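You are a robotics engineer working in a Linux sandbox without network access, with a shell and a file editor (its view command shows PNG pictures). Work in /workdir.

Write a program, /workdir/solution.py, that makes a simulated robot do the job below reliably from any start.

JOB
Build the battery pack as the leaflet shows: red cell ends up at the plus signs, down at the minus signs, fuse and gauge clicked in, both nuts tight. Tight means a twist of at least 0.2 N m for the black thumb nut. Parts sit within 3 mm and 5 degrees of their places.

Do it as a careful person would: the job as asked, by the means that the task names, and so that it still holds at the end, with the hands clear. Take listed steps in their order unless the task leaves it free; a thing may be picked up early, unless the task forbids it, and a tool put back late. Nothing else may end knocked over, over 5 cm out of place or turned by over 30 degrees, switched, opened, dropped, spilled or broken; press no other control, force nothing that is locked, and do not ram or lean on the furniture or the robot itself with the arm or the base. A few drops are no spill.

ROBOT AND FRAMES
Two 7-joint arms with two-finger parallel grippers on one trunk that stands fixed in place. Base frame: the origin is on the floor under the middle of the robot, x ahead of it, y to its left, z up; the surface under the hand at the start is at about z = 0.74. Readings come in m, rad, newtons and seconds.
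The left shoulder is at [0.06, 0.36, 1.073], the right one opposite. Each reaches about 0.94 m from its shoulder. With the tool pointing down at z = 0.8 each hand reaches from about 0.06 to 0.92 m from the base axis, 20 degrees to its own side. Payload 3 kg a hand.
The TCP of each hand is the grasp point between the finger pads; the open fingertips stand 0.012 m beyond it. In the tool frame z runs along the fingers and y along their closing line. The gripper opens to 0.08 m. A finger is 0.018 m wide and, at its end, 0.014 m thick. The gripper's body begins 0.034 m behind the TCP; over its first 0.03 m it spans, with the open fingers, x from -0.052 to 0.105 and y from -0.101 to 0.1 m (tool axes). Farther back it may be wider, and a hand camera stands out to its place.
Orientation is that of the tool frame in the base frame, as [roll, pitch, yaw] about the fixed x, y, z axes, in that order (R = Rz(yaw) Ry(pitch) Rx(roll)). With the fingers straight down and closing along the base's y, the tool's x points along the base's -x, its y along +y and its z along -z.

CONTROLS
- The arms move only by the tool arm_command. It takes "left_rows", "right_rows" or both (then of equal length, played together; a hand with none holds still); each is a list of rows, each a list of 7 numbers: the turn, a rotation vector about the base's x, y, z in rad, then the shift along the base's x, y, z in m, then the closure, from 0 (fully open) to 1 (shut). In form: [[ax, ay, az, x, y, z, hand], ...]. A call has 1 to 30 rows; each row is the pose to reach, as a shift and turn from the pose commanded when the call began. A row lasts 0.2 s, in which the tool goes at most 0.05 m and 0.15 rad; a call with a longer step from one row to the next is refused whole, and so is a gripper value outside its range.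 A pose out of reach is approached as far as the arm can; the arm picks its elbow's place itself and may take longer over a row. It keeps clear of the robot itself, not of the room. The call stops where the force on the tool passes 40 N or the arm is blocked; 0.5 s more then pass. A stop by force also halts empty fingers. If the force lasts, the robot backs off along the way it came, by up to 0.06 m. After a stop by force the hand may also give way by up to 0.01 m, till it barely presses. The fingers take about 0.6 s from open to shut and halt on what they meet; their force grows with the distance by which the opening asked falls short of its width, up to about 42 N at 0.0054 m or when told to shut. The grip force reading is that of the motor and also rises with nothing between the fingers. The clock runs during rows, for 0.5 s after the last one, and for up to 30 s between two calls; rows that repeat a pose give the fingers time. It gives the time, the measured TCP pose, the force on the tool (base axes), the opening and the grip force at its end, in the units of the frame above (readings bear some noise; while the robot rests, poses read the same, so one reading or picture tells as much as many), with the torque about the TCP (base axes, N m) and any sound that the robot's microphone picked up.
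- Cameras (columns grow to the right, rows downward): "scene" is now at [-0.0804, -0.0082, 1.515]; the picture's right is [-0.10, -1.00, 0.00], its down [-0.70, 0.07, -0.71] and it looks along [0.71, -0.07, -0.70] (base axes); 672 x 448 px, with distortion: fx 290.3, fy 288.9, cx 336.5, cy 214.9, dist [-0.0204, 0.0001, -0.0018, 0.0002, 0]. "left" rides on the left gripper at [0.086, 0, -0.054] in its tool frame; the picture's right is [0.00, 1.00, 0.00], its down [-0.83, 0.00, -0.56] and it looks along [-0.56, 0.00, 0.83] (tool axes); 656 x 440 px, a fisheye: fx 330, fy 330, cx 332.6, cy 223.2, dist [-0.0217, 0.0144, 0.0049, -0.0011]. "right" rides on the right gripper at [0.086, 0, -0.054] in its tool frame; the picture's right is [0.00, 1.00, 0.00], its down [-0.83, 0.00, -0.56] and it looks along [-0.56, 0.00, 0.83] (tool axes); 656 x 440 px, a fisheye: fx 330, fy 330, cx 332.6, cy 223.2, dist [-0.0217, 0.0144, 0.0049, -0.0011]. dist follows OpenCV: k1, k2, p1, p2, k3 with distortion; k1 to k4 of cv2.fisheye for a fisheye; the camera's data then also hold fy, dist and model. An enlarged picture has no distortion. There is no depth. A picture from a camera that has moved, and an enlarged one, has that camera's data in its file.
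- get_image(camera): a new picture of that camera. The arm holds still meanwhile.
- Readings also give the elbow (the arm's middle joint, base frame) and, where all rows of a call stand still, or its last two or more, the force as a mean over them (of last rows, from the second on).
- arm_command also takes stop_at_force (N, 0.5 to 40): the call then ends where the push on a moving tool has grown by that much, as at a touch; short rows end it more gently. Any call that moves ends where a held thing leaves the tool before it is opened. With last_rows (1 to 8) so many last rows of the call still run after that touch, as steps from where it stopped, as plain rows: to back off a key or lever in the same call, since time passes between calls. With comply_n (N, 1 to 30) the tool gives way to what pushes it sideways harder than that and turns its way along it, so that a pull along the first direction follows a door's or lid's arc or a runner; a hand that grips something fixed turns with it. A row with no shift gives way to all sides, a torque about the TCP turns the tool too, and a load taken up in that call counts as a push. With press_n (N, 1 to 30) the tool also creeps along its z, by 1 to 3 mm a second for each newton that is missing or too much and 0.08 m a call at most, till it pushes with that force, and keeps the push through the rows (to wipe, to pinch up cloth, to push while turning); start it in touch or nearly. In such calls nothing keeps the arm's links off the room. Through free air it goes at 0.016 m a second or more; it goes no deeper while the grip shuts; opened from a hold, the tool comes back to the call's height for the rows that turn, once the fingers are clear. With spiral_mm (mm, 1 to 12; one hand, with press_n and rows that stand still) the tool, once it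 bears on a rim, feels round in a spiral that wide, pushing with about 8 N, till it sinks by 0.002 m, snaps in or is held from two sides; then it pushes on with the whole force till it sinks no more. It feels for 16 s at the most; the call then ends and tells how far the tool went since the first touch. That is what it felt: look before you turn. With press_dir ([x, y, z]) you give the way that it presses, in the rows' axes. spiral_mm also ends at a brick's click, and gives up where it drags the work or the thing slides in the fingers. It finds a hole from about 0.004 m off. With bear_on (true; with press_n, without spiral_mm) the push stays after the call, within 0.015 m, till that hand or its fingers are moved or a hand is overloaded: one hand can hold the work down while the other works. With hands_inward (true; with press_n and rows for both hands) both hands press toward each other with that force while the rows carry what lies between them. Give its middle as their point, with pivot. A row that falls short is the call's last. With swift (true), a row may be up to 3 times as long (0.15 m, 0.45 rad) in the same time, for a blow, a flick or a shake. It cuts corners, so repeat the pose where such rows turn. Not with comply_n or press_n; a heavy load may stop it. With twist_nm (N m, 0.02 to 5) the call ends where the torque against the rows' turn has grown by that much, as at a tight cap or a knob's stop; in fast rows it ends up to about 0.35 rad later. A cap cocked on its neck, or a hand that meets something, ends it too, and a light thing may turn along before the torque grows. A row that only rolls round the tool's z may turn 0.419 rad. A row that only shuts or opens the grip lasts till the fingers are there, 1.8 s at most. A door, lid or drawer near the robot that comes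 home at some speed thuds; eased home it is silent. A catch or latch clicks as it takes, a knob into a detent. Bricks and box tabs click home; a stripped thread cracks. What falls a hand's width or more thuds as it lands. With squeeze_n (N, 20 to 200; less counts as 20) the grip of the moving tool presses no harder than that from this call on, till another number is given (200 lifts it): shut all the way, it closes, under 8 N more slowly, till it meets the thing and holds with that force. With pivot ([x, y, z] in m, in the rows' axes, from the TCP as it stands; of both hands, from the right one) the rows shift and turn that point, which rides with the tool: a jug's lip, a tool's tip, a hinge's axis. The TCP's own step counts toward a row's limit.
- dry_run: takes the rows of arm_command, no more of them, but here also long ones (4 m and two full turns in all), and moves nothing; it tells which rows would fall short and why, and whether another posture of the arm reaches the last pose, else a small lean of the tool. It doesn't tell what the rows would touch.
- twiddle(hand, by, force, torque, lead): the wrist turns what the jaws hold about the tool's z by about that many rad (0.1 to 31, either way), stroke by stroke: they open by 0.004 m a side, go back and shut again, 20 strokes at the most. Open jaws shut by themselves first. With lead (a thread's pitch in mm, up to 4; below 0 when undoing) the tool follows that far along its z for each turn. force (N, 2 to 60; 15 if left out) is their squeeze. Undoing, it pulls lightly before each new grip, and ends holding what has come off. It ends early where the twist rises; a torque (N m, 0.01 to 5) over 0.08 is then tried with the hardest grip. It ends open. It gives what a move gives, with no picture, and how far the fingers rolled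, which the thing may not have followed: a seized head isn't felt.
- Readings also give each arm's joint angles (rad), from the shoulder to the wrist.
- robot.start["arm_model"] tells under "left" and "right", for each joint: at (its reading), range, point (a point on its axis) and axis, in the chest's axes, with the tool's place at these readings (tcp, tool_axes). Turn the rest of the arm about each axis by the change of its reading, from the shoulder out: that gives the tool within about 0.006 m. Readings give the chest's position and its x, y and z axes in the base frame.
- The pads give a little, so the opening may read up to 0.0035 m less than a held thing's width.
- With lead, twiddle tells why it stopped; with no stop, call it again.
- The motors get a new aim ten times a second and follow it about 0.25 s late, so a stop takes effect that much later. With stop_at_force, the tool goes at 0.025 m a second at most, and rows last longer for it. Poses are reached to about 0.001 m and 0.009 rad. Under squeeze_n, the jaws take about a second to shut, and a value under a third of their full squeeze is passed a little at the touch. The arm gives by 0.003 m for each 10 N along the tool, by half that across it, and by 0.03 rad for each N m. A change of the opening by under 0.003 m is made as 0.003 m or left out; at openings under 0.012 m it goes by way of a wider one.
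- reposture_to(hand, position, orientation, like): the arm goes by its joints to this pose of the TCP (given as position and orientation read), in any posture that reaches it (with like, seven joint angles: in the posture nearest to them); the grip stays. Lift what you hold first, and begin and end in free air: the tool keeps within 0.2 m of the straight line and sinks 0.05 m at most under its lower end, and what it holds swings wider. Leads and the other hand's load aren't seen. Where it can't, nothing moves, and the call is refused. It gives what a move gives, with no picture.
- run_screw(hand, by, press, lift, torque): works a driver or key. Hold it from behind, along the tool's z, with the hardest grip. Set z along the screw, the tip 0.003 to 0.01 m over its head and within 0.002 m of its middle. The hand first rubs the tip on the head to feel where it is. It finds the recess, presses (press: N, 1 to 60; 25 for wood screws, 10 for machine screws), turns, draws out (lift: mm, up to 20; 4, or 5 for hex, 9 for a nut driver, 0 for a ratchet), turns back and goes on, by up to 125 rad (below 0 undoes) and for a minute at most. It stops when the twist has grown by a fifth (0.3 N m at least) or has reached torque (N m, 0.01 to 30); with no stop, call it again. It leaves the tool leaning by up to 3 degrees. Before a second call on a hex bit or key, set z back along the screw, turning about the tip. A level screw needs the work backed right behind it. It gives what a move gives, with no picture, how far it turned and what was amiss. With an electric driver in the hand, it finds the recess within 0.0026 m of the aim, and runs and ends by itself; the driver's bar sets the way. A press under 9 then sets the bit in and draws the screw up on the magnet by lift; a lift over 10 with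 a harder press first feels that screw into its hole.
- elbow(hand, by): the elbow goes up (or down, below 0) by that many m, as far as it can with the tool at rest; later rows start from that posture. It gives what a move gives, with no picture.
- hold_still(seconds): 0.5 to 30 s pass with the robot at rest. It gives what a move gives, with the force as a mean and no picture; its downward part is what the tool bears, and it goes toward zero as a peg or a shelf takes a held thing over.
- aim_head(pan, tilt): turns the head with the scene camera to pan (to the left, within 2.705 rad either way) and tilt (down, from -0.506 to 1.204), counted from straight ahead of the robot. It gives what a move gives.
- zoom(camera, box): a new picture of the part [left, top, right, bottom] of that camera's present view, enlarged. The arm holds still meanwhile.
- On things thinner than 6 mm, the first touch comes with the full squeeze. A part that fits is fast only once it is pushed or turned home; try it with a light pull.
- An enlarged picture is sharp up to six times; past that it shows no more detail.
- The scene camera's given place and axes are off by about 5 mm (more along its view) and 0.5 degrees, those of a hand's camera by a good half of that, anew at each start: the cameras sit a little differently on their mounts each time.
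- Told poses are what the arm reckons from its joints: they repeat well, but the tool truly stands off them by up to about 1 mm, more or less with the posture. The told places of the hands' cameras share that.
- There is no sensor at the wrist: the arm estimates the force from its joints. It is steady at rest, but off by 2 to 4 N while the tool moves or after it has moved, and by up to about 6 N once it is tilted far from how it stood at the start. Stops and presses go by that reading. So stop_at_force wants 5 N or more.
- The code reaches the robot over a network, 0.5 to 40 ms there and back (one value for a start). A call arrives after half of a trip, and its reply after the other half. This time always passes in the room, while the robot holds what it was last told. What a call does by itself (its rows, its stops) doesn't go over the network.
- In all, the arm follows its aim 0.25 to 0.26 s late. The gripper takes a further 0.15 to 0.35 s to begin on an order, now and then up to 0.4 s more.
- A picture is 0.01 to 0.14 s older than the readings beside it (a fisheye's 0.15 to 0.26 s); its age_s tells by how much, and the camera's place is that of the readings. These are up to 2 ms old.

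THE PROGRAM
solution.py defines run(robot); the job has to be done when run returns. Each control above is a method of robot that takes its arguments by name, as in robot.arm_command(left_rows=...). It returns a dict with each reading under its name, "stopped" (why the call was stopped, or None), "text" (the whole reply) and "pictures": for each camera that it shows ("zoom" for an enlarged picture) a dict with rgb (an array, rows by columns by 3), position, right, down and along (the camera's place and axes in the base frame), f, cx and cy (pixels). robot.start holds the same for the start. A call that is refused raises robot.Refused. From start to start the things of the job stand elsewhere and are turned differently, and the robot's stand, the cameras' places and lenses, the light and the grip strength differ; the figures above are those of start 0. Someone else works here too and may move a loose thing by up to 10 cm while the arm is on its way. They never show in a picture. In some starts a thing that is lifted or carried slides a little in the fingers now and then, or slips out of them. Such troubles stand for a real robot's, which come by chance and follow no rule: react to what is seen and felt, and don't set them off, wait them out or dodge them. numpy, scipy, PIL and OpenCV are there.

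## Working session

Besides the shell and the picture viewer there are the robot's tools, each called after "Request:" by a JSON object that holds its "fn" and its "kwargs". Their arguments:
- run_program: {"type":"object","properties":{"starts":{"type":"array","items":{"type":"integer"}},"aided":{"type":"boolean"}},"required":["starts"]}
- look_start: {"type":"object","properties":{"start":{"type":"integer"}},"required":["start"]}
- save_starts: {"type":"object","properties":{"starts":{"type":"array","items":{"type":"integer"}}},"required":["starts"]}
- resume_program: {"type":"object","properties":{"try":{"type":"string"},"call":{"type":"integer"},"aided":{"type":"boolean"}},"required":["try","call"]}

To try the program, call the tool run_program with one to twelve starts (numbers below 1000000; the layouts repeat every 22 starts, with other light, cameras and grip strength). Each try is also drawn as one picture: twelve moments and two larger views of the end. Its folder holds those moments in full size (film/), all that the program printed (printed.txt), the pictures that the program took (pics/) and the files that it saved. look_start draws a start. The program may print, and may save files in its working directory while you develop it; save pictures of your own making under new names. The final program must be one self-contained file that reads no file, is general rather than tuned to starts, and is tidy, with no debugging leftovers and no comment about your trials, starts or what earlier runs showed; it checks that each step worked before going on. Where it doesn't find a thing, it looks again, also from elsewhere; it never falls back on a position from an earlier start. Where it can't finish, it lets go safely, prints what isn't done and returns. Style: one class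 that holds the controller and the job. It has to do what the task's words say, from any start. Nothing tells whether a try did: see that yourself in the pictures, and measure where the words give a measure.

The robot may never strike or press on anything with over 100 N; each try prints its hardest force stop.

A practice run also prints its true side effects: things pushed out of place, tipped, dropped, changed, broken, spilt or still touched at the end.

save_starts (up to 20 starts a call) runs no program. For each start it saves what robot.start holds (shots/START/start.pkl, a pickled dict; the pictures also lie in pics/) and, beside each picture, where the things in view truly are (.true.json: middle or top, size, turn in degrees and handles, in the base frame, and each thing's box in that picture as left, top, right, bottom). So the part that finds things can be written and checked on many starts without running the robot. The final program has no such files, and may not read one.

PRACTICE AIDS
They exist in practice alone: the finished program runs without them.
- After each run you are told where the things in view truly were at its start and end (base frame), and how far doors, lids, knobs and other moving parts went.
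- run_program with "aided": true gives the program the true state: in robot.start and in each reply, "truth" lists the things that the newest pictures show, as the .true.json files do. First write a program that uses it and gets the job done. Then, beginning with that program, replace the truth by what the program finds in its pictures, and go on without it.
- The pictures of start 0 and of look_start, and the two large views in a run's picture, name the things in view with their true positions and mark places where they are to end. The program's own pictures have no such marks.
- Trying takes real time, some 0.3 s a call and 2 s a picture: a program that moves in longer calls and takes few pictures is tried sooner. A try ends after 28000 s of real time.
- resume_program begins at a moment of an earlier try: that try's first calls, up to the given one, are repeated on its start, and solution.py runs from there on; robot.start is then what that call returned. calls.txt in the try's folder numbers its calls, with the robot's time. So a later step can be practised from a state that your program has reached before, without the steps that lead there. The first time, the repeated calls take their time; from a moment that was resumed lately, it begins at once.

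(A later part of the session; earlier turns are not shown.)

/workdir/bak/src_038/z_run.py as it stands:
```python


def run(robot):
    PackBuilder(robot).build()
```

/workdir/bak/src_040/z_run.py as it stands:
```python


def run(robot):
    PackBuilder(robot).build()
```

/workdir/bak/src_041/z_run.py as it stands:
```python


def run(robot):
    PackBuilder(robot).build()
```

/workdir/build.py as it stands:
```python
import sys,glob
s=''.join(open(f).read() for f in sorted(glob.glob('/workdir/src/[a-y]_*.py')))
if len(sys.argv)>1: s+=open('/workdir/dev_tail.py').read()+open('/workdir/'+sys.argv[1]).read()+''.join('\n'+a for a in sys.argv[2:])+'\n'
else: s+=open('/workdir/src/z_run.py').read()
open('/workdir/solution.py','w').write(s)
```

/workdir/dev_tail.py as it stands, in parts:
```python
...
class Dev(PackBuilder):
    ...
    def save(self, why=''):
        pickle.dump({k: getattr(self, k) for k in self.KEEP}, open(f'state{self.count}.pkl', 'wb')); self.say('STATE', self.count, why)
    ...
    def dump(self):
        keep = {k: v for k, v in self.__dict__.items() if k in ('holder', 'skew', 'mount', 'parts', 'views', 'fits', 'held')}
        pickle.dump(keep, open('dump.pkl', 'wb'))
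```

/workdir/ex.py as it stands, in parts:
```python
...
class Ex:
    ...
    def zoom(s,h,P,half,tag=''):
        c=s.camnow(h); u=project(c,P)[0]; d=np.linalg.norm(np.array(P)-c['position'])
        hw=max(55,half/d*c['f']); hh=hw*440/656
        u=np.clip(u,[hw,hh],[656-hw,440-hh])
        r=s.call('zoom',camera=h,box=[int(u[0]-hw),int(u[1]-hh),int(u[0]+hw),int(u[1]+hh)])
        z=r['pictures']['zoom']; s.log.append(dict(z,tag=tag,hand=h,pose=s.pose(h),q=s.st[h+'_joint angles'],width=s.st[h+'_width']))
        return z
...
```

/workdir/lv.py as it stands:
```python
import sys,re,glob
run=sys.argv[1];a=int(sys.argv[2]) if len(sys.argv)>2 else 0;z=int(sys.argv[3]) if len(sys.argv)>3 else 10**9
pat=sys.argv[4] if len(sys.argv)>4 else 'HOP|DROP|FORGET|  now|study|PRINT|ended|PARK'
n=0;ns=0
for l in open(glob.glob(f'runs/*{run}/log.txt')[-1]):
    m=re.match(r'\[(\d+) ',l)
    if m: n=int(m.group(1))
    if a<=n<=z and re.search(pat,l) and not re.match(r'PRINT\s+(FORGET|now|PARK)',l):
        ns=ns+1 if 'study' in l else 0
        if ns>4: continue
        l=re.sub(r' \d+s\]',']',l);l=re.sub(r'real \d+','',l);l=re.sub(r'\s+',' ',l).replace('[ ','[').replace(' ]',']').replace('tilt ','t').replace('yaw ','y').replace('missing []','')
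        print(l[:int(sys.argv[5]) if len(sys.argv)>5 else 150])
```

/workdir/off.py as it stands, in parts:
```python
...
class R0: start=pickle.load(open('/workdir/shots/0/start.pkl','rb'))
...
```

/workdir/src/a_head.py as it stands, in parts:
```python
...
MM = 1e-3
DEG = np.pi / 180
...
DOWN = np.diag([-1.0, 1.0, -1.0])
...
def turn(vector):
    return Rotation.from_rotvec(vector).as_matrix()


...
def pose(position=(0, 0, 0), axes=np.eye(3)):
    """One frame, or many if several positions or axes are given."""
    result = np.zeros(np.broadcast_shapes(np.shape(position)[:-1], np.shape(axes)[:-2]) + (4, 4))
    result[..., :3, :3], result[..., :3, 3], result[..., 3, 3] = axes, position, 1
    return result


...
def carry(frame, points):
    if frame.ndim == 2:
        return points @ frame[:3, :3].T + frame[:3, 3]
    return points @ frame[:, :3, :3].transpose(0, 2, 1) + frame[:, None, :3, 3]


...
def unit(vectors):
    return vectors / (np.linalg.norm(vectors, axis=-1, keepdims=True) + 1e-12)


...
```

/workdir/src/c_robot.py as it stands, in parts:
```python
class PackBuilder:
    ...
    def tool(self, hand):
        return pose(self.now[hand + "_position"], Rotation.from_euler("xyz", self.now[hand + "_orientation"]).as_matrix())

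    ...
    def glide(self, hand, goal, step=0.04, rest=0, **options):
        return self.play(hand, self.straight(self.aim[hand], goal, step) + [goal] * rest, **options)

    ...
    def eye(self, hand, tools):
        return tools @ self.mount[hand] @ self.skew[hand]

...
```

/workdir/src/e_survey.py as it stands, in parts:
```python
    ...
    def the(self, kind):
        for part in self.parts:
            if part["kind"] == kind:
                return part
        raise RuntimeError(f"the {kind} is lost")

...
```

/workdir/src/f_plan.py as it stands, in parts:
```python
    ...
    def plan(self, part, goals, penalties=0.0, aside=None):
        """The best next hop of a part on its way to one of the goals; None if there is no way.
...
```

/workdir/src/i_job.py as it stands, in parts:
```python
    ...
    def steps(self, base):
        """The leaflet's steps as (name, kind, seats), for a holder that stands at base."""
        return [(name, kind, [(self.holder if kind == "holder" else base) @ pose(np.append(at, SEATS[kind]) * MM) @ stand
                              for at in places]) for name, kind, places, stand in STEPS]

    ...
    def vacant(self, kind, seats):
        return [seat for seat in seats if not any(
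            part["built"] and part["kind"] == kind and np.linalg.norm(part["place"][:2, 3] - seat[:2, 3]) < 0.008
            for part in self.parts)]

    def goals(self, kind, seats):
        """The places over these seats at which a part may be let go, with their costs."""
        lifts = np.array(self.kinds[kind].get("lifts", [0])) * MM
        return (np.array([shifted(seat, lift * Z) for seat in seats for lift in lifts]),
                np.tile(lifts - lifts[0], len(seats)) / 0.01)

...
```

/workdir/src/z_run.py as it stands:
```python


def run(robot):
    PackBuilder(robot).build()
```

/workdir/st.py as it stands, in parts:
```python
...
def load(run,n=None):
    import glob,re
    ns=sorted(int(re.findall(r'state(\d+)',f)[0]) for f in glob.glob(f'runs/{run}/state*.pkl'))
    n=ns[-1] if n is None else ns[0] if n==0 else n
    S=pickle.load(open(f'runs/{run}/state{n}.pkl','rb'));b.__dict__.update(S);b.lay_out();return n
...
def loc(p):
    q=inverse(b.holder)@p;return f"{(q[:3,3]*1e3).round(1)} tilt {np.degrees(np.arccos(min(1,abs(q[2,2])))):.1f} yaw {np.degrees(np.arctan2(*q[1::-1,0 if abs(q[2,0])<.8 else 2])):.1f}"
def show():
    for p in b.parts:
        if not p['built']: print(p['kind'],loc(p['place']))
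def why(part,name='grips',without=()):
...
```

```bash
cd /workdir && python lv.py 041_start51 0 700 'HOP|DROP|FORGET|PRINT|locate|fit holder' 170 | head -70; echo; python lv.py 041_start44 0 600 'HOP|DROP|FORGET|PRINT|locate|fit holder' 170 | head -50
```

```text
[147] HOP cell right goal cost 0.00 lean 0 0 from [-168.4 -153.4 32.5] t0.1 y89.9 
[162] fit holder v 162 0.86 moved [1.2 -2.2 -0.6] [-0.1 -0. -0.1] 
[167] locate v 167 0.93 [14.3 13.9 38.5] t0.2 y60.9 off 2.92 
[175] locate v 169 175 0.87 [14.2 13.4 38.] t0.2 y59.9 off 2.62 
[175] HOP cell right goal cost 0.00 lean 0 0 from [-207. -35.1 32.5] t0.1 y89.9 
[187] fit holder v 187 0.84 moved [1.4 -2. -0.5] [-0.1 -0.1 -0.1] 
[192] fit holder v 192 0.84 moved [1.3 -2.1 -0.5] [-0.1 -0. -0.1] 
[197] fit holder v 197 0.84 moved [1.7 -1.6 -0.6] [-0.1 -0.1 -0.1] 
[202] fit holder v 202 0.83 moved [1.6 -1.9 -0.4] [-0.2 0. -0.1] 
PRINT the cell does not go in 
[213] locate v 213 0.87 [140.3 49.5 32.3] t0.1 y73.6 off 0.87 
[213] HOP cell right goal cost 0.00 lean 0 0 from [14.2 13.4 38.] t0.2 y59.9 
[220] DROP cell 2 of 6 at [14.4 13.2 80.6] t0.4 y59.9 
PRINT dropped cell 
[226] locate v 226 0.91 [13.8 13.3 38.1] t0.3 y60.6 off 2.27 
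[226] HOP cell right goal cost 0.00 lean 0 0 from [-252.6 -21.2 32.5] t0.1 y89.9 
[237] fit holder v 237 0.80 moved [1.7 -1.6 -0.6] [-0.1 -0.1 -0.1] 
[242] locate v 242 0.92 [13.8 -10.5 38.3] t0.1 y59.9 off 2.34 
[242] HOP cell right goal cost 0.00 lean 0 0 from [-368.8 -164.6 32.5] t0.1 y89.9 
[251] DROP cell 2 of 15 at [-367.4 -163.3 106.] t0.1 y89.9 
PRINT dropped cell 
[257] locate v 257 0.04 [-295.1 -129.7 119.2] t2.2 y93.4 off 0.50 
[268] locate v 264 268 0.03 [-294.2 -130. 119.5] t3.8 y93.6 off 0.66 
[268] FORGET cell [-294.6 -129.8 119.2] t0.1 y93.4 
[271] HOP cell right goal cost 0.00 lean 0 0 from [-369.9 -164.4 32.5] t0.1 y89.9 
[283] DROP cell 2 of 15 at [-369.1 -163. 106.] t0.0 y89.9 
PRINT dropped cell 
[289] locate v 289 0.05 [-296.3 -128.3 118.6] t2.6 y93.2 off 1.00 
[300] locate v 296 300 0.04 [-295.7 -128.4 117.6] t4.5 y93.6 off 1.16 
[300] FORGET cell [-295.6 -128.9 118.5] t0.4 y93.4 
[303] HOP cell right goal cost 0.00 lean 0 0 from [-371.4 -162.3 32.5] t0.1 y89.9 
[315] DROP cell 4 of 15 at [-297.5 -127.6 118.7] t0.1 y93.3 
PRINT dropped cell 
[321] locate v 321 0.05 [-225.1 -95.2 131.7] t0.9 y96.8 off 1.72 
[340] locate v 332 340 0.03 [-222.1 -93.1 132.5] t2.0 y96.8 off 2.15 
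[340] FORGET cell [-223.6 -94.4 131.7] t0.2 y96.8 
[356] HOP cell right goal cost 0.04 lean 7 7 from [140.3 49.5 32.5] t0.1 y73.6 
[373] fit holder v 373 0.91 moved [1.8 -1.8 -0.5] [-0.1 -0. -0.1] 
[378] locate v 378 0.89 [-33.8 -10.8 38.] t0.1 y150.5 off 2.59 
[384] locate v 380 384 0.80 [-33.9 -10.8 37.9] t0.2 y149.0 off 2.48 
[384] HOP cell right goal cost 4.41 lean 54 38 from [-314. -179.3 9.2] t90.0 y-88.7 
[404] fit holder v 404 0.82 moved [1.8 -1.4 -1.1] [-0.1 -0. -0.] 
[409] locate v 409 0.83 [-34.3 13.7 37.4] t0.2 y45.8 off 2.58 
[417] locate v 413 417 0.89 [-33.7 13.8 38.] t0.3 y45.5 off 2.93 
PRINT FAIL there is no way to fit the cells with the red end up 
[417] HOP cell left goal cost 0.00 lean 0 0 from [-173.2 -62.3 32.] t0.1 y89.9 
[433] fit holder v 433 0.70 moved [0.8 0.4 -0.5] [0.1 0.1 0.1] 
[438] locate v 438 0.91 [-12.2 -11.4 38.4] t0.2 y74.6 off 0.68 
[438] HOP cell right goal cost 0.00 lean 0 0 from [-334.8 -62.5 32.] t0.1 y89.9 
[455] fit holder v 455 0.82 moved [2. -2.1 -0.1] [-0.2 -0.1 -0.1] 
[460] locate v 460 0.86 [-9.8 13.5 38.] t1.2 y60.0 off 2.73 
[467] locate v 462 467 0.77 [-10.3 13.4 37.9] t1.0 y58.6 off 2.31 
[467] HOP cell right goal cost 0.02 lean 7 7 from [-280.3 -124.8 31.] t0.2 y89.9 
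[481] fit holder v 481 0.77 moved [1.7 -2. -0.4] [-0.1 -0.1 -0.1] 
[486] locate v 486 0.89 [38.3 12.9 38.1] t1.7 y74.9 off 2.51 
[492] locate v 488 492 0.77 [37.8 13.3 37.7] t0.8 y73.3 off 2.36 
[492] HOP cell right goal cost 0.03 lean 7 7 from [-227.2 -124.4 32.5] t0.0 y-0.0 
[505] fit holder v 505 0.75 moved [1.6 -1.9 -0.5] [-0.1 0. -0.1] 
[510] locate v 510 0.90 [38.3 -10.8 37.9] t1.2 y30.1 off 2.67 
[517] locate v 513 517 0.84 [37.6 -10.7 37.8] t0.1 y29.0 off 2.18 
[517] HOP frame left goal cost 0.15 lean 14 14 from [-266.4 89.8 0.2] t0.1 y169.9 
[534] fit holder v 534 0.70 moved [0.2 -0.3 -0.8] [0.1 0. -0.1] 
[539] locate v 539 0.85 [0.4 0.9 59.7] t0.2 y179.8 off 1.03 
[539] HOP link right goal cost 0.07 lean 7 7 from [64.5 86. 0.1] t0.1 y135.8 
[563] locate v 563 0.94 [-22.1 2.5 70.7] t0.1 y90.0 off 3.12 
[571] locate v 566 571 0.92 [-22.5 2. 70.7] t0.1 y90.0 off 2.55 
[571] HOP link right goal cost 0.00 lean 0 0 from [-22.5 2. 70.7] t0.1 y90.0 
[582] DROP link 1 of 5 at [-21.7 2.4 90.2] t0.0 y89.9 
PRINT dropped link 
[588] locate v 588 0.88 [-22.6 1.1 70.6] t0.1 y90.1 off 1.81 

[83] HOP cell right goal cost 0.00 lean 0 0 from [-102.8 -148.7 32.5] t0.1 y90.0 
[97] fit holder v 97 0.86 moved [1.3 -0.2 -0.2] [0.1 0. -0.1] 
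[102] locate v 102 0.85 [12.9 -11. 38.] t0.0 y73.9 off 1.43 
[102] HOP cell left goal cost 0.04 lean 7 7 from [-217.6 -38.9 32.5] t0.1 y90.0 
[120] fit holder v 120 0.76 moved [-0.4 0.3 0.1] [-0. -0. -0.1] 
[125] locate v 125 0.91 [-36.4 -12.1 38.2] t0.2 y-15.1 off 0.49 
[125] HOP cell left goal cost 0.09 lean 14 14 from [-291.4 -22. 32.5] t0.1 y90.0 
[138] fit holder v 138 0.79 moved [0. -0.2 0.2] [0. 0. 0.1] 
[143] locate v 143 0.87 [11.9 11.4 38.2] t0.1 y74.9 off 0.63 
[143] HOP cell left goal cost 0.53 lean 7 7 from [-319.9 -159.6 32.5] t0.1 y90.0 
[155] fit holder v 155 0.69 moved [-0.5 0.4 0.] [-0.1 -0. 0.] 
[160] locate v 160 0.86 [-36.3 11.4 38.4] t0.1 y30.0 off 0.68 
[160] HOP cell left goal cost 0.00 lean 0 0 from [-172.3 -63.3 32.] t0.1 y90.0 
[169] fit holder v 169 0.76 moved [-0.2 0.9 0.1] [0. 0. 0.] 
[174] locate v 174 0.93 [-12.3 -12.5 38.2] t0.1 y75.0 off 0.58 
[174] HOP cell left goal cost 0.02 lean 7 7 from [-334.9 -63.4 32.] t0.1 y90.0 
[185] fit holder v 185 0.73 moved [-0.4 0.1 0.5] [0.1 0.1 0.1] 
[190] locate v 190 0.92 [35.8 -12.7 38.4] t0.2 y60.2 off 0.77 
[190] HOP cell left goal cost 0.02 lean 7 7 from [-280.9 -125.5 32.] t0.1 y90.0 
[202] fit holder v 202 0.75 moved [0.2 -0.5 1.1] [-0.1 -0.2 0.1] 
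[207] locate v 207 0.84 [-12. 11.2 38.1] t0.2 y59.9 off 0.85 
[207] HOP cell right goal cost 0.86 lean 14 14 from [-227. -125.6 32.5] t0.0 y0.0 
[224] fit holder v 224 0.70 moved [0.5 -0.9 -0.4] [-0.1 0.1 -0.1] 
[229] locate v 229 0.89 [36.9 12.8 38.1] t0.5 y-15.3 off 1.25 
[229] HOP frame left goal cost 0.12 lean 14 14 from [-215.1 60.6 0.1] t0.1 y88.2 
[247] fit holder v 247 0.72 moved [-0.6 -0.1 -0.1] [0. -0. -0.1] 
[252] locate v 252 0.86 [0.4 -0.6 59.6] t0.0 y-0.1 off 0.74 
[252] HOP link left goal cost 1.59 lean 30 30 from [47.5 -69.5 0.] t0.1 y92.1 
[270] locate v 270 0.97 [-24.7 0.2 70.8] t0.1 y89.5 off 0.76 
[270] HOP link left stage rough cost 4.50 lean 30 30 from [-101. 108.6 0.1] t0.1 y126.1 
[296] locate v 296 0.93 [59.6 -120.3 -0.2] t0.3 y-150.2 off 0.54 
[296] HOP link right goal cost 0.14 lean 0 0 from [59.6 -120.3 0.1] t0.1 y-150.2 
[321] locate v 321 0.94 [24.4 1.9 70.4] t0.2 y-90.0 off 2.02 
[321] HOP board right goal cost 1.69 lean 19 22 from [316.3 -165.8 2.4] t8.9 y147.5 
[330] DROP board 3 of 25 at [315.9 -166.4 83.6] t9.1 y147.5 
PRINT dropped board 
[336] locate v 336 0.08 [286.3 -155.3 90.7] t14.0 y132.6 off 1.01 
[342] locate v 338 342 0.05 [285.3 -155.2 90.2] t11.9 y136.2 off 0.78 
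[342] FORGET board [286.3 -154.5 90.4] t13.2 y134.2 
[345] HOP board right goal cost 1.70 lean 19 22 from [317.9 -166.4 2.8] t9.4 y147.4 
[360] fit holder v 360 0.90 moved [0.5 -1.4 -0.] [-0. 0. -0.] 
[365] locate v 365 0.88 [1.6 0.6 80.5] t0.3 y0.3 off 1.65 
[365] HOP fuse left nest cost 7.33 lean 46 38 from [203.7 -67.1 2.7] t89.9 y147.3 
[384] DROP fuse 2 of 34 at [203.1 -67.4 77.2] t90.0 y147.3 
PRINT dropped fuse 
[390] locate v 390 0.11 [202. -64.5 81.4] t88.7 y154.9 off 1.35 
[404] locate v 400 404 0.13 [202. -64.8 78.8] t81.1 y165.2 off 2.60 
[404] FORGET fuse [200.9 -65.5 81.3] t88.3 y158.6 
[414] HOP fuse left nest cost 7.11 lean 46 38 from [201.9 -63.9 2.7] t89.9 y-30.3 
[480] locate v 480 0.99 [165.1 -35.5 8.2] t0.1 y0.3 off 1.39 
```

```bash
cd /workdir && python lv.py 041_start48 60 135 '.' 200 | head -50; ls runs/041_start48 runs/041_start48/film | head -80; sed -n 105,122p runs/041_start48/calls.txt | cut -c1-250
```

```text
[60] elbow left 14.45 [0.9 0.9 -0.3 1.2 -0. 0.7 0.7] tool moved 0.27 
[83] study fuse [213.4 -5.7 2.6] t89.3 y-18.0 0.77 
[91] study gauge [389. -80.4 6.1] t88.5 y-112.5 0.77 
[91] STATE 91 
[91] HOP holder right stage cost 3.08 lean 7 7 from [0. 0. 0.] t0.0 y0.0 
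[94] fit holder v 94 0.81 moved [0.3 -2.2 -0.7] [0. -0.1 -0.1] 
[96] lower short 0.30 xy [0.1 -0.2] F [0. -0.3 0.] 
[97] lower short 0.20 xy [0. -0.3] F [1.1 -0.2 0.2] 
[98] jaws 0.00 -> 5.60 
[102] grip holder v 102 best 0.77 n 1 moved [-0.4 -1. 0.2] [0.1 -0.2 -0.2] 
[104] lower STOP short 3.58 xy [0.5 -0.3] F [0.4 0.4 -0.9] 
[105] jaws 13.80 -> 13.60 
[107] locate v 107 0.79 [50.6 -140.1 -0.5] t0.1 y0.1 off 0.78 
[107] ended [50.6 -140.1 0.] t0.0 y0.1 
[107] STATE 107 
[107] HOP link right stage rough cost 6.09 lean 42 42 from [15.1 83.1 0.] t0.0 y156.8 
[114] elbow right 23.34 [0. 1.1 0.3 1.3 -0.5 0.2 -2.5] tool moved 1.37 
[116] elbow right 27.35 [0.1 1.2 0.3 1. -0.4 0.2 -3.1] tool moved 0.30 
[117] reply: the arm was blocked {} 
PRINT the right hand was stopped on its way: stopped in row 4 (right hand): the arm was blocked; the commanded pose is now the measured one 
[117] ended [15.1 83.1 0.] t0.0 y156.8 
[117] STATE 117 
[117] HOP link right stage rough cost 6.80 lean 42 42 from [15.1 83.1 0.] t0.0 y156.8 
[118] reply: the arm was blocked (forearm on something outside) {'hardest press of base, trunk or arm so far': '38 N'} 
PRINT the right hand was stopped on its way: stopped in row 3 (right hand): the arm was blocked (forearm on something outside); the commanded pose is now the measured one 
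[118] ended [15.1 83.1 0.] t0.0 y156.8 
[118] STATE 118 
[118] HOP link right stage rough cost 7.94 lean 43 43 from [15.1 83.1 0.] t0.0 y156.8 
[119] reply: the arm was blocked (forearm on something outside) {'hardest press of base, trunk or arm so far': '38 N'} 
PRINT the right hand was stopped on its way: stopped in row 2 (right hand): the arm was blocked (forearm on something outside); the commanded pose is now the measured one 
[119] ended [15.1 83.1 0.] t0.0 y156.8 
[119] STATE 119 
[119] HOP link right stage rough cost 9.07 lean 48 48 from [15.1 83.1 0.] t0.0 y156.8 
[120] reply: the arm was blocked (forearm on something outside) {'hardest press of base, trunk or arm so far': '38 N'} 
PRINT the right hand was stopped on its way: stopped in row 2 (right hand): the arm was blocked (forearm on something outside); the commanded pose is now the measured one 
[120] ended [15.1 83.1 0.] t0.0 y156.8 
[120] STATE 120 
[120] HOP link right stage rough cost 10.18 lean 43 43 from [15.1 83.1 0.] t0.0 y156.8 
[121] reply: the arm was blocked (forearm on something outside) {'hardest press of base, trunk or arm so far': '39 N'} 
PRINT the right hand was stopped on its way: stopped in row 3 (right hand): the arm was blocked (forearm on something outside); the commanded pose is now the measured one 
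[121] ended [15.1 83.1 0.] t0.0 y156.8 
[121] STATE 121 
[121] HOP holder right goal cost 0.04 lean 7 7 from [50.6 -140.1 0.] t0.0 y0.1 
[122] reply: None {'hardest press of base, trunk or arm so far': '39 N'} 
[123] reply: None {'hardest press of base, trunk or arm so far': '39 N'} 
[124] reply: None {'hardest press of base, trunk or arm so far': '39 N'} 
[125] reply: None {'hardest press of base, trunk or arm so far': '39 N'} 
[126] reply: None {'hardest press of base, trunk or arm so far': '39 N'} 
[127] reply: None {'hardest press of base, trunk or arm so far': '39 N'} 
[128] reply: None {'hardest press of base, trunk or arm so far': '39 N'} 
runs/041_start48:
calls.txt
dump.pkl
film
film.png
log.txt
pics
printed.txt
solution.py
state1026.pkl
state107.pkl
state117.pkl
state118.pkl
state119.pkl
state120.pkl
state121.pkl
state1286.pkl
state1308.pkl
state134.pkl
state1595.pkl
state174.pkl
state1909.pkl
state1931.pkl
state1984.pkl
state203.pkl
state2241.pkl
state232.pkl
state2485.pkl
state2508.pkl
state2533.pkl
state261.pkl
state2803.pkl
state290.pkl
state2907.pkl
state3016.pkl
state313.pkl
state329.pkl
state347.pkl
state394.pkl
state417.pkl
state444.pkl
state469.pkl
state484.pkl
state506.pkl
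state527.pkl
state547.pkl
state559.pkl
state584.pkl
state612.pkl
state634.pkl
state649.pkl
state671.pkl
state711.pkl
state761.pkl
state91.pkl

runs/041_start48/film:
00_0s.png
01_73s.png
02_196s.png
03_483s.png
04_814s.png
05_1112s.png
06_1519s.png
07_2072s.png
08_2683s.png
09_3302s.png
10_3853s.png
11_4480s.png
105 164.7 s arm_command
106 166.4 s arm_command
107 166.4 s zoom
108 169.2 s arm_command
109 170.7 s arm_command
110 172.0 s arm_command
111 173.5 s arm_command
112 174.9 s arm_command
113 176.4 s arm_command
114 177.4 s elbow
115 178.9 s arm_command
116 179.9 s elbow
117 181.0 s arm_command
118 183.5 s arm_command
119 186.0 s arm_command
120 188.3 s arm_command
121 190.8 s arm_command
122 194.2 s arm_command
```

```bash
cd /workdir && cat > w1.py <<'E'
def run(robot):
    b = Dev(robot, '/workdir/runs/041_start48/state117.pkl')
    print(b.now['right_position'], b.now['right_orientation'], b.now['right_joint angles'], b.now['right_elbow'])
    p = np.array(b.now['right_position']) - 0.2 * b.tool('right')[:3, 2]
    for k, (goal) in enumerate([pose((0.55, 0.25, 0.92), turn(X * -65 * DEG) @ turn(Z * -90 * DEG) @ DOWN)]):
        b.glide('left', goal)
        robot.get_image(camera='left')
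    robot.aim_head(pan=-0.3, tilt=0.75)
    robot.zoom(camera='scene', box=[230, 110, 460, 280])
    pickle.dump({k: v for k, v in b.now.items() if k != 'pictures'}, open('now.pkl', 'wb'))
E
python build.py w1.py; python -c "
import pickle
s=pickle.load(open('shots/0/start.pkl','rb'));import pprint;pprint.pprint(s['arm_model']['right'],width=200)"
```

```text
{'at': [0.21101, -0.03979, 0.08622, 2.1862, 0.00419, 0.99484, 0.29391],
 'axis': [[0.0, 0.0, 1.0], [-0.2094, 0.9778, 0.0], [-0.0388, -0.0083, 0.9992], [-0.2927, 0.9562, -0.0034], [0.8026, 0.2437, -0.5445], [-0.2905, 0.9569, 0.0001], [0.0002, 0.0002, -1.0]],
 'point': [[0.06, -0.36, 0.0], [0.06, -0.36, 0.0], [0.0477, -0.3626, 0.3158], [0.1266, -0.3385, 0.319], [0.4776, -0.2315, 0.1791], [0.4776, -0.2315, 0.1791], [0.5619, -0.206, 0.0722]],
 'range': [[-2.86234, 2.86234], [-1.72788, 1.72788], [-2.86234, 2.86234], [0.10472, 3.03687], [-2.86234, 2.86234], [-0.57596, 3.12414], [-3.64774, 2.07694]],
 'slides': [False, False, False, False, False, False, False],
 'tcp': [0.5619, -0.2059, -0.0278],
 'tool_axes': [[-1.0, -0.0008, -0.0002], [-0.0008, 1.0, 0.0002], [0.0002, 0.0002, -1.0]]}
```

Request:
{"fn": "resume_program", "kwargs": {"try": "041_start48", "call": 117}}

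```text
start 48: the program ran to its end; ended at 187 s after 4 calls; force stops 0; side effects: none; picture: runs/042_start48/film.png
truly, at the start (base frame, m): pack cell middle [0.663, 0.242, 0.78], turned -137.0 degrees; pack cell middle [0.7, 0.181, 0.78], turned -90.0 degrees; pack cell middle [0.7, 0.127, 0.78], turned -90.0 degrees; pack cell middle [0.655, 0.046, 0.78], turned -78.0 degrees; pack cell middle [0.762, 0.235, 0.78], turned -90.0 degrees; pack cell middle [0.789, 0.185, 0.78], turned -86.0 degrees; pack cell middle [0.796, 0.148, 0.78], turned 97.0 degrees; pack cell middle [0.762, 0.073, 0.78], turned -90.0 degrees; cell frame middle [0.884, 0.157, 0.758], turned -120.0 degrees; link plate middle [0.73, 0.003, 0.753], turned -139.0 degrees; link plate middle [0.908, -0.114, 0.753], turned -23.0 degrees; protection board middle [0.68, -0.326, 0.763], turned -61.0 degrees; pack hood middle [0.922, -0.368, 0.764], turned -7.0 degrees; pack fuse middle [0.822, -0.313, 0.751], turned 72.0 degrees; gauge module middle [0.746, -0.485, 0.754], turned 158.0 degrees; black thumb nut middle [0.843, -0.442, 0.756], turned 25.0 degrees
truly, at the end (base frame, m): pack cell middle [0.663, 0.242, 0.78], turned -137.0 degrees; pack cell middle [0.7, 0.181, 0.78], turned -90.0 degrees; pack cell middle [0.7, 0.127, 0.78], turned -90.0 degrees; pack cell middle [0.655, 0.046, 0.78], turned -78.0 degrees; pack cell middle [0.762, 0.235, 0.78], turned -90.0 degrees; pack cell middle [0.789, 0.185, 0.78], turned -86.0 degrees; pack cell middle [0.796, 0.148, 0.78], turned 97.0 degrees; pack cell middle [0.762, 0.073, 0.78], turned -90.0 degrees; cell frame middle [0.884, 0.157, 0.758], turned -120.0 degrees; link plate middle [0.73, 0.003, 0.753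], turned -139.0 degrees; link plate middle [0.908, -0.114, 0.753], turned -23.0 degrees; protection board middle [0.68, -0.326, 0.763], turned -61.0 degrees; pack hood middle [0.922, -0.368, 0.764], turned -7.0 degrees; black thumb nut middle [0.843, -0.442, 0.756], turned 25.0 degrees; black thumb nut middle [0.678, -0.518, 0.748], turned -43.0 degrees; pack kit board middle [0.8, -0.1, 0.755], turned -90.0 degrees
[117] [0.9071, -0.1157, 0.8101] [3.138, -0.736, 0.38] [0.105, 1.323, 0.281, 0.934, -0.391, 0.187, -3.089] [0.382, -0.3029, 1.074]
```

```bash
cd /workdir && ls runs/042_start48/pics | tail; python - <<'E'
from PIL import Image
import glob
fs=sorted(glob.glob('runs/042_start48/pics/*.png'))[-3:]
ims=[Image.open(f).convert('RGB') for f in fs if 'left' in f or 'zoom' in f][-2:]
W=sum(i.width for i in ims);H=max(i.height for i in ims);o=Image.new('RGB',(W,H));x=0
for i in ims:o.paste(i,(x,0));x+=i.width
o.save('v/a.png');print(fs,o.size)
E
```

```text
143_left.json
143_left.png
145_zoom.json
145_zoom.png
['runs/042_start48/pics/143_left.png', 'runs/042_start48/pics/145_zoom.png'] (1328, 448)
```

View /workdir/v/a.png

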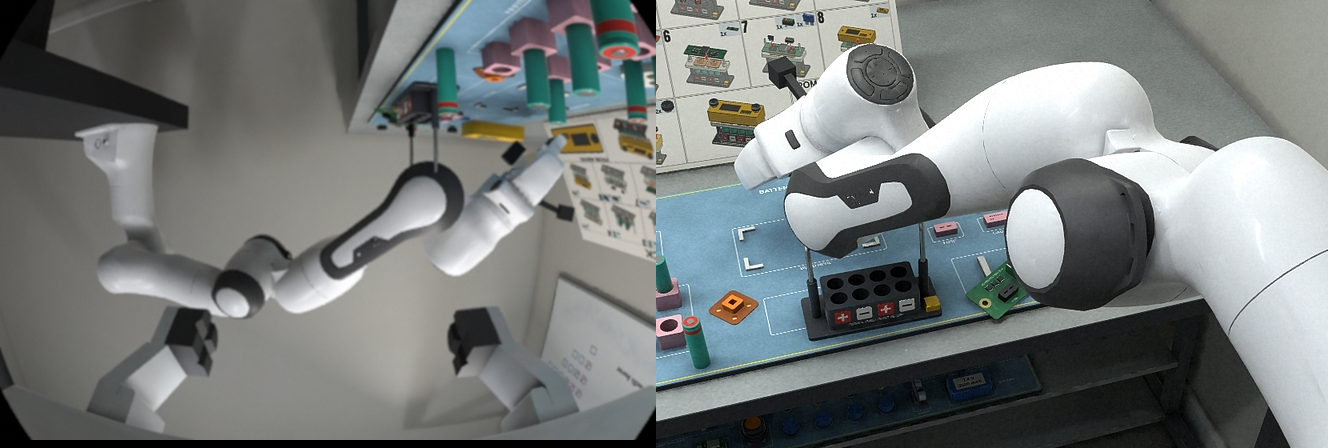

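```bash
cd /workdir && grep -l "hardest press" runs/0[234]*/log.txt; cat > w2.py <<'E'
exec(open('st.py').read())
load('041_start48',117);now=pickle.load(open('runs/042_start48/now.pkl','rb'))
M=R0.start['arm_model']['right']
def fk(q):
    T=np.eye(4);out=[]
    for p,a,q0,qi in zip(M['point'],M['axis'],M['at'],q):
        p=np.array(p);a=unit(np.array(a));out.append((carry(T,p)+[0,0,1.0728],T[:3,:3]@a))
        R=turn(a*(qi-q0));T=T@pose(p-R@p,R)
    return out,carry(T,np.array(M['tcp']))+[0,0,1.0728]
J,tcp=fk(now['right_joint angles']);print(tcp,now['right_position'])
w,f,h=J[4][0],J[4][1],J[5][1];print('wrist',w,'forearm',f,'hinge',h)
H=b.the('holder')['place']
for x in(-62,62):
    t=carry(H,np.array([x,0,117])*MM)-w;print('post in link5: hinge',t@h*1e3,'fore',t@f*1e3,'other',t@np.cross(h,f)*1e3)
E
OMP_NUM_THREADS=1 python w2.py
```

```text
runs/029_start8/log.txt
runs/038_start10/log.txt
runs/038_start4/log.txt
runs/041_start48/log.txt
[ 0.91 -0.12  0.81] [0.907, -0.1157, 0.809]
wrist [ 0.72 -0.19  0.9 ] forearm [ 0.74  0.31 -0.6 ] hinge [-0.4   0.91 -0.03]
post in link5: hinge 112.91917505875962 fore 30.600052157280825 other 21.71788844412858
post in link5: hinge -0.570890092324552 fore -7.095736011362827 other 54.503854275770095
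```

```bash
cd /workdir && for r in 029_start8 038_start10 038_start4; do echo $r; grep -n -B4 -m1 "hardest press" runs/$r/log.txt | cut -c1-200; done
```

```text
029_start8
51-[698 1203s]   study nut [-220.7  -68.7   -2.8] tilt 1.1 yaw 83.8 0.03
52-[705 1218s]   study nut [ 41.6 208.8  -9.3] tilt 0.9 yaw 88.3 0.17
53-[719 1244s]   study nut [177.7 211.1  -6.9] tilt 0.8 yaw 107.2 0.13
54-[723 1251s]   study nut [175.7 206.4  -8.8] tilt 14.2 yaw 110.9 0.20
55:[724 1256s]   reply: the arm was blocked (forearm on something outside) {'hardest press of base, trunk or arm so far': '37 N'}
038_start10
162-PRINT   now fuse [ 113.4 -132.4    2.7] tilt 90.0 yaw -120.9 missing []
163-[231 421s]   ended [ 109.7 -129.6    2.4] tilt 89.9 yaw 59.8 
164-[231 421s] STATE 231 
165-[231 421s] HOP fuse left nest  cost 8.02 lean 50 37 from [ 113.4 -132.4    2.7] tilt 90.0 yaw -120.9 real 545
166:[232 427s]   reply: the arm was blocked {'hardest press of base, trunk or arm so far': '42 N'}
038_start4
14-[60 130s] STATE 60 
15-[60 130s] HOP link right stage rough cost 6.11 lean 43 43 from [15.4 83.2  0. ] tilt 0.0 yaw 156.8 real 262
16-[63 141s]   elbow right 19.80 [ 0.2  1.3  0.   0.9 -0.4  0.2 -2.8] tool moved 0.62
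17-[65 142s]     fit link v 65 0.86 moved [0.3 0.3 0.1] [-0.  0.  0.]
18:[67 144s]   reply: the arm was blocked (forearm on something outside) {'hardest press of base, trunk or arm so far': '45 N'}
```

```bash
cd /workdir && python lv.py 041_start44 1000 1200 'HOP|DROP|FORGET|PRINT|  now|ended' 170 | head -30; cat > w3.py <<'E'
exec(open('st.py').read())
load('041_start44',1136);show();p=b.the('hood');why(p)
print([ (q['kind'],loc(q['place'])) for q in b.parts if q['built'] and q['kind'] not in('cell',)])
name,kind,seats=b.steps(b.the('holder')['place'])[8]
print(b.vacant(kind,seats).__len__(), b.plan(p,*b.goals(kind,seats)))
E
OMP_NUM_THREADS=1 python w3.py; cat q1.py
```

```text
[1136] now hood [363.3 81.1 0.] t0.1 y-2.1 missing ['fuse'] 
[1136] ended [291.6 52.1 92.7] t0.1 y-1.6 
PRINT FAIL there is no way to fit the hood 
[1136] HOP nut right goal cost 0.01 lean 0 0 from [447. 13.1 -8.8] t0.1 y87.3 
nut [279.3  -7.1   0. ] tilt 0.1 yaw 97.2
nut [447.   13.1  -8.8] tilt 0.1 yaw 87.3
hood [363.3  81.1   0. ] tilt 0.1 yaw -2.1
left grips reach 0 of 154 []
right grips reach 0 of 154 []
[('holder', '[0. 0. 0.] tilt 0.0 yaw 0.0'), ('frame', '[ 0.4 -0.6 59.6] tilt 0.0 yaw -0.1'), ('link', '[-24.7   0.2  70.8] tilt 0.1 yaw 89.5'), ('link', '[24.4  1.9 70.4] tilt 0.2 yaw -90.0'), ('gauge', '[ 33.2 -10.2  91.5] tilt 1.4 yaw -0.1'), ('board', '[-0.3 -0.6 80.2] tilt 0.2 yaw -0.1')]
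1 None
__name__='x';exec(open('o7.py').read())
def world(s):
    setup(s);W=pickle.load(open(f'v/world{s}.pkl','rb'));b.leaflet=(b.models['leaflet'],W['leaflet']);b.lay_out()
    b.parts=[p for p in W['parts'] if p['kind']!='gauge']
    for t in truth(s):
        k,p=truepose(t)
        if k=='gauge' or (k=='cell' and all(np.linalg.norm(q['place'][:3,3]-p[:3,3])>.01 for q in b.parts)): b.parts.append(dict(kind=k,place=p,built=False))
    if 'gauge' in b.missing(): b.parts+=[p for p in W['parts'] if p['kind']=='gauge']
    for p in b.parts: p['failed']=[]
    b.parts.insert(0,dict(kind='holder',place=b.holder,built=True,failed=[]))
def lean(t): return int(round(np.linalg.norm(swing_and_yaw(t)[0])/DEG))
def perform(h,seats=()):
    h['put']=h['place']@inverse(h['part']['place'])@h['take'];kind=h['part']['kind']
    if kind!='cell' or h['cost']>2 or h['purpose']!='goal': out.append(f"{kind[:3]}{h['hand'][0].upper()}{lean(h['take'])}/{lean(h['put'])}{'~'*int(h['rough'])}{'' if h['purpose']=='goal' else '>'+h['purpose'][0]}({h['cost']:.1f})")
    h['part'].update(place=b.resting(h,seats),built=h['purpose']=='goal')
b.perform=perform
for s in map(int,sys.argv[1:]):
    world(s);t=time.time();out=[];b.make_room();out.append(f'|{time.time()-t:.0f}s|')
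    for step in range(len(STEPS)):
        try: b.carry_out(step)
        except RuntimeError as e:
            out.append(f'FAIL {e}');_,kind,seats=b.steps(b.holder)[step]
            for p,q in zip(b.loose(kind,seats[0]),b.vacant(kind,seats)): p.update(place=q,built=True)
    print(s,round(time.time()-t),'s',' '.join(out),flush=True)
```

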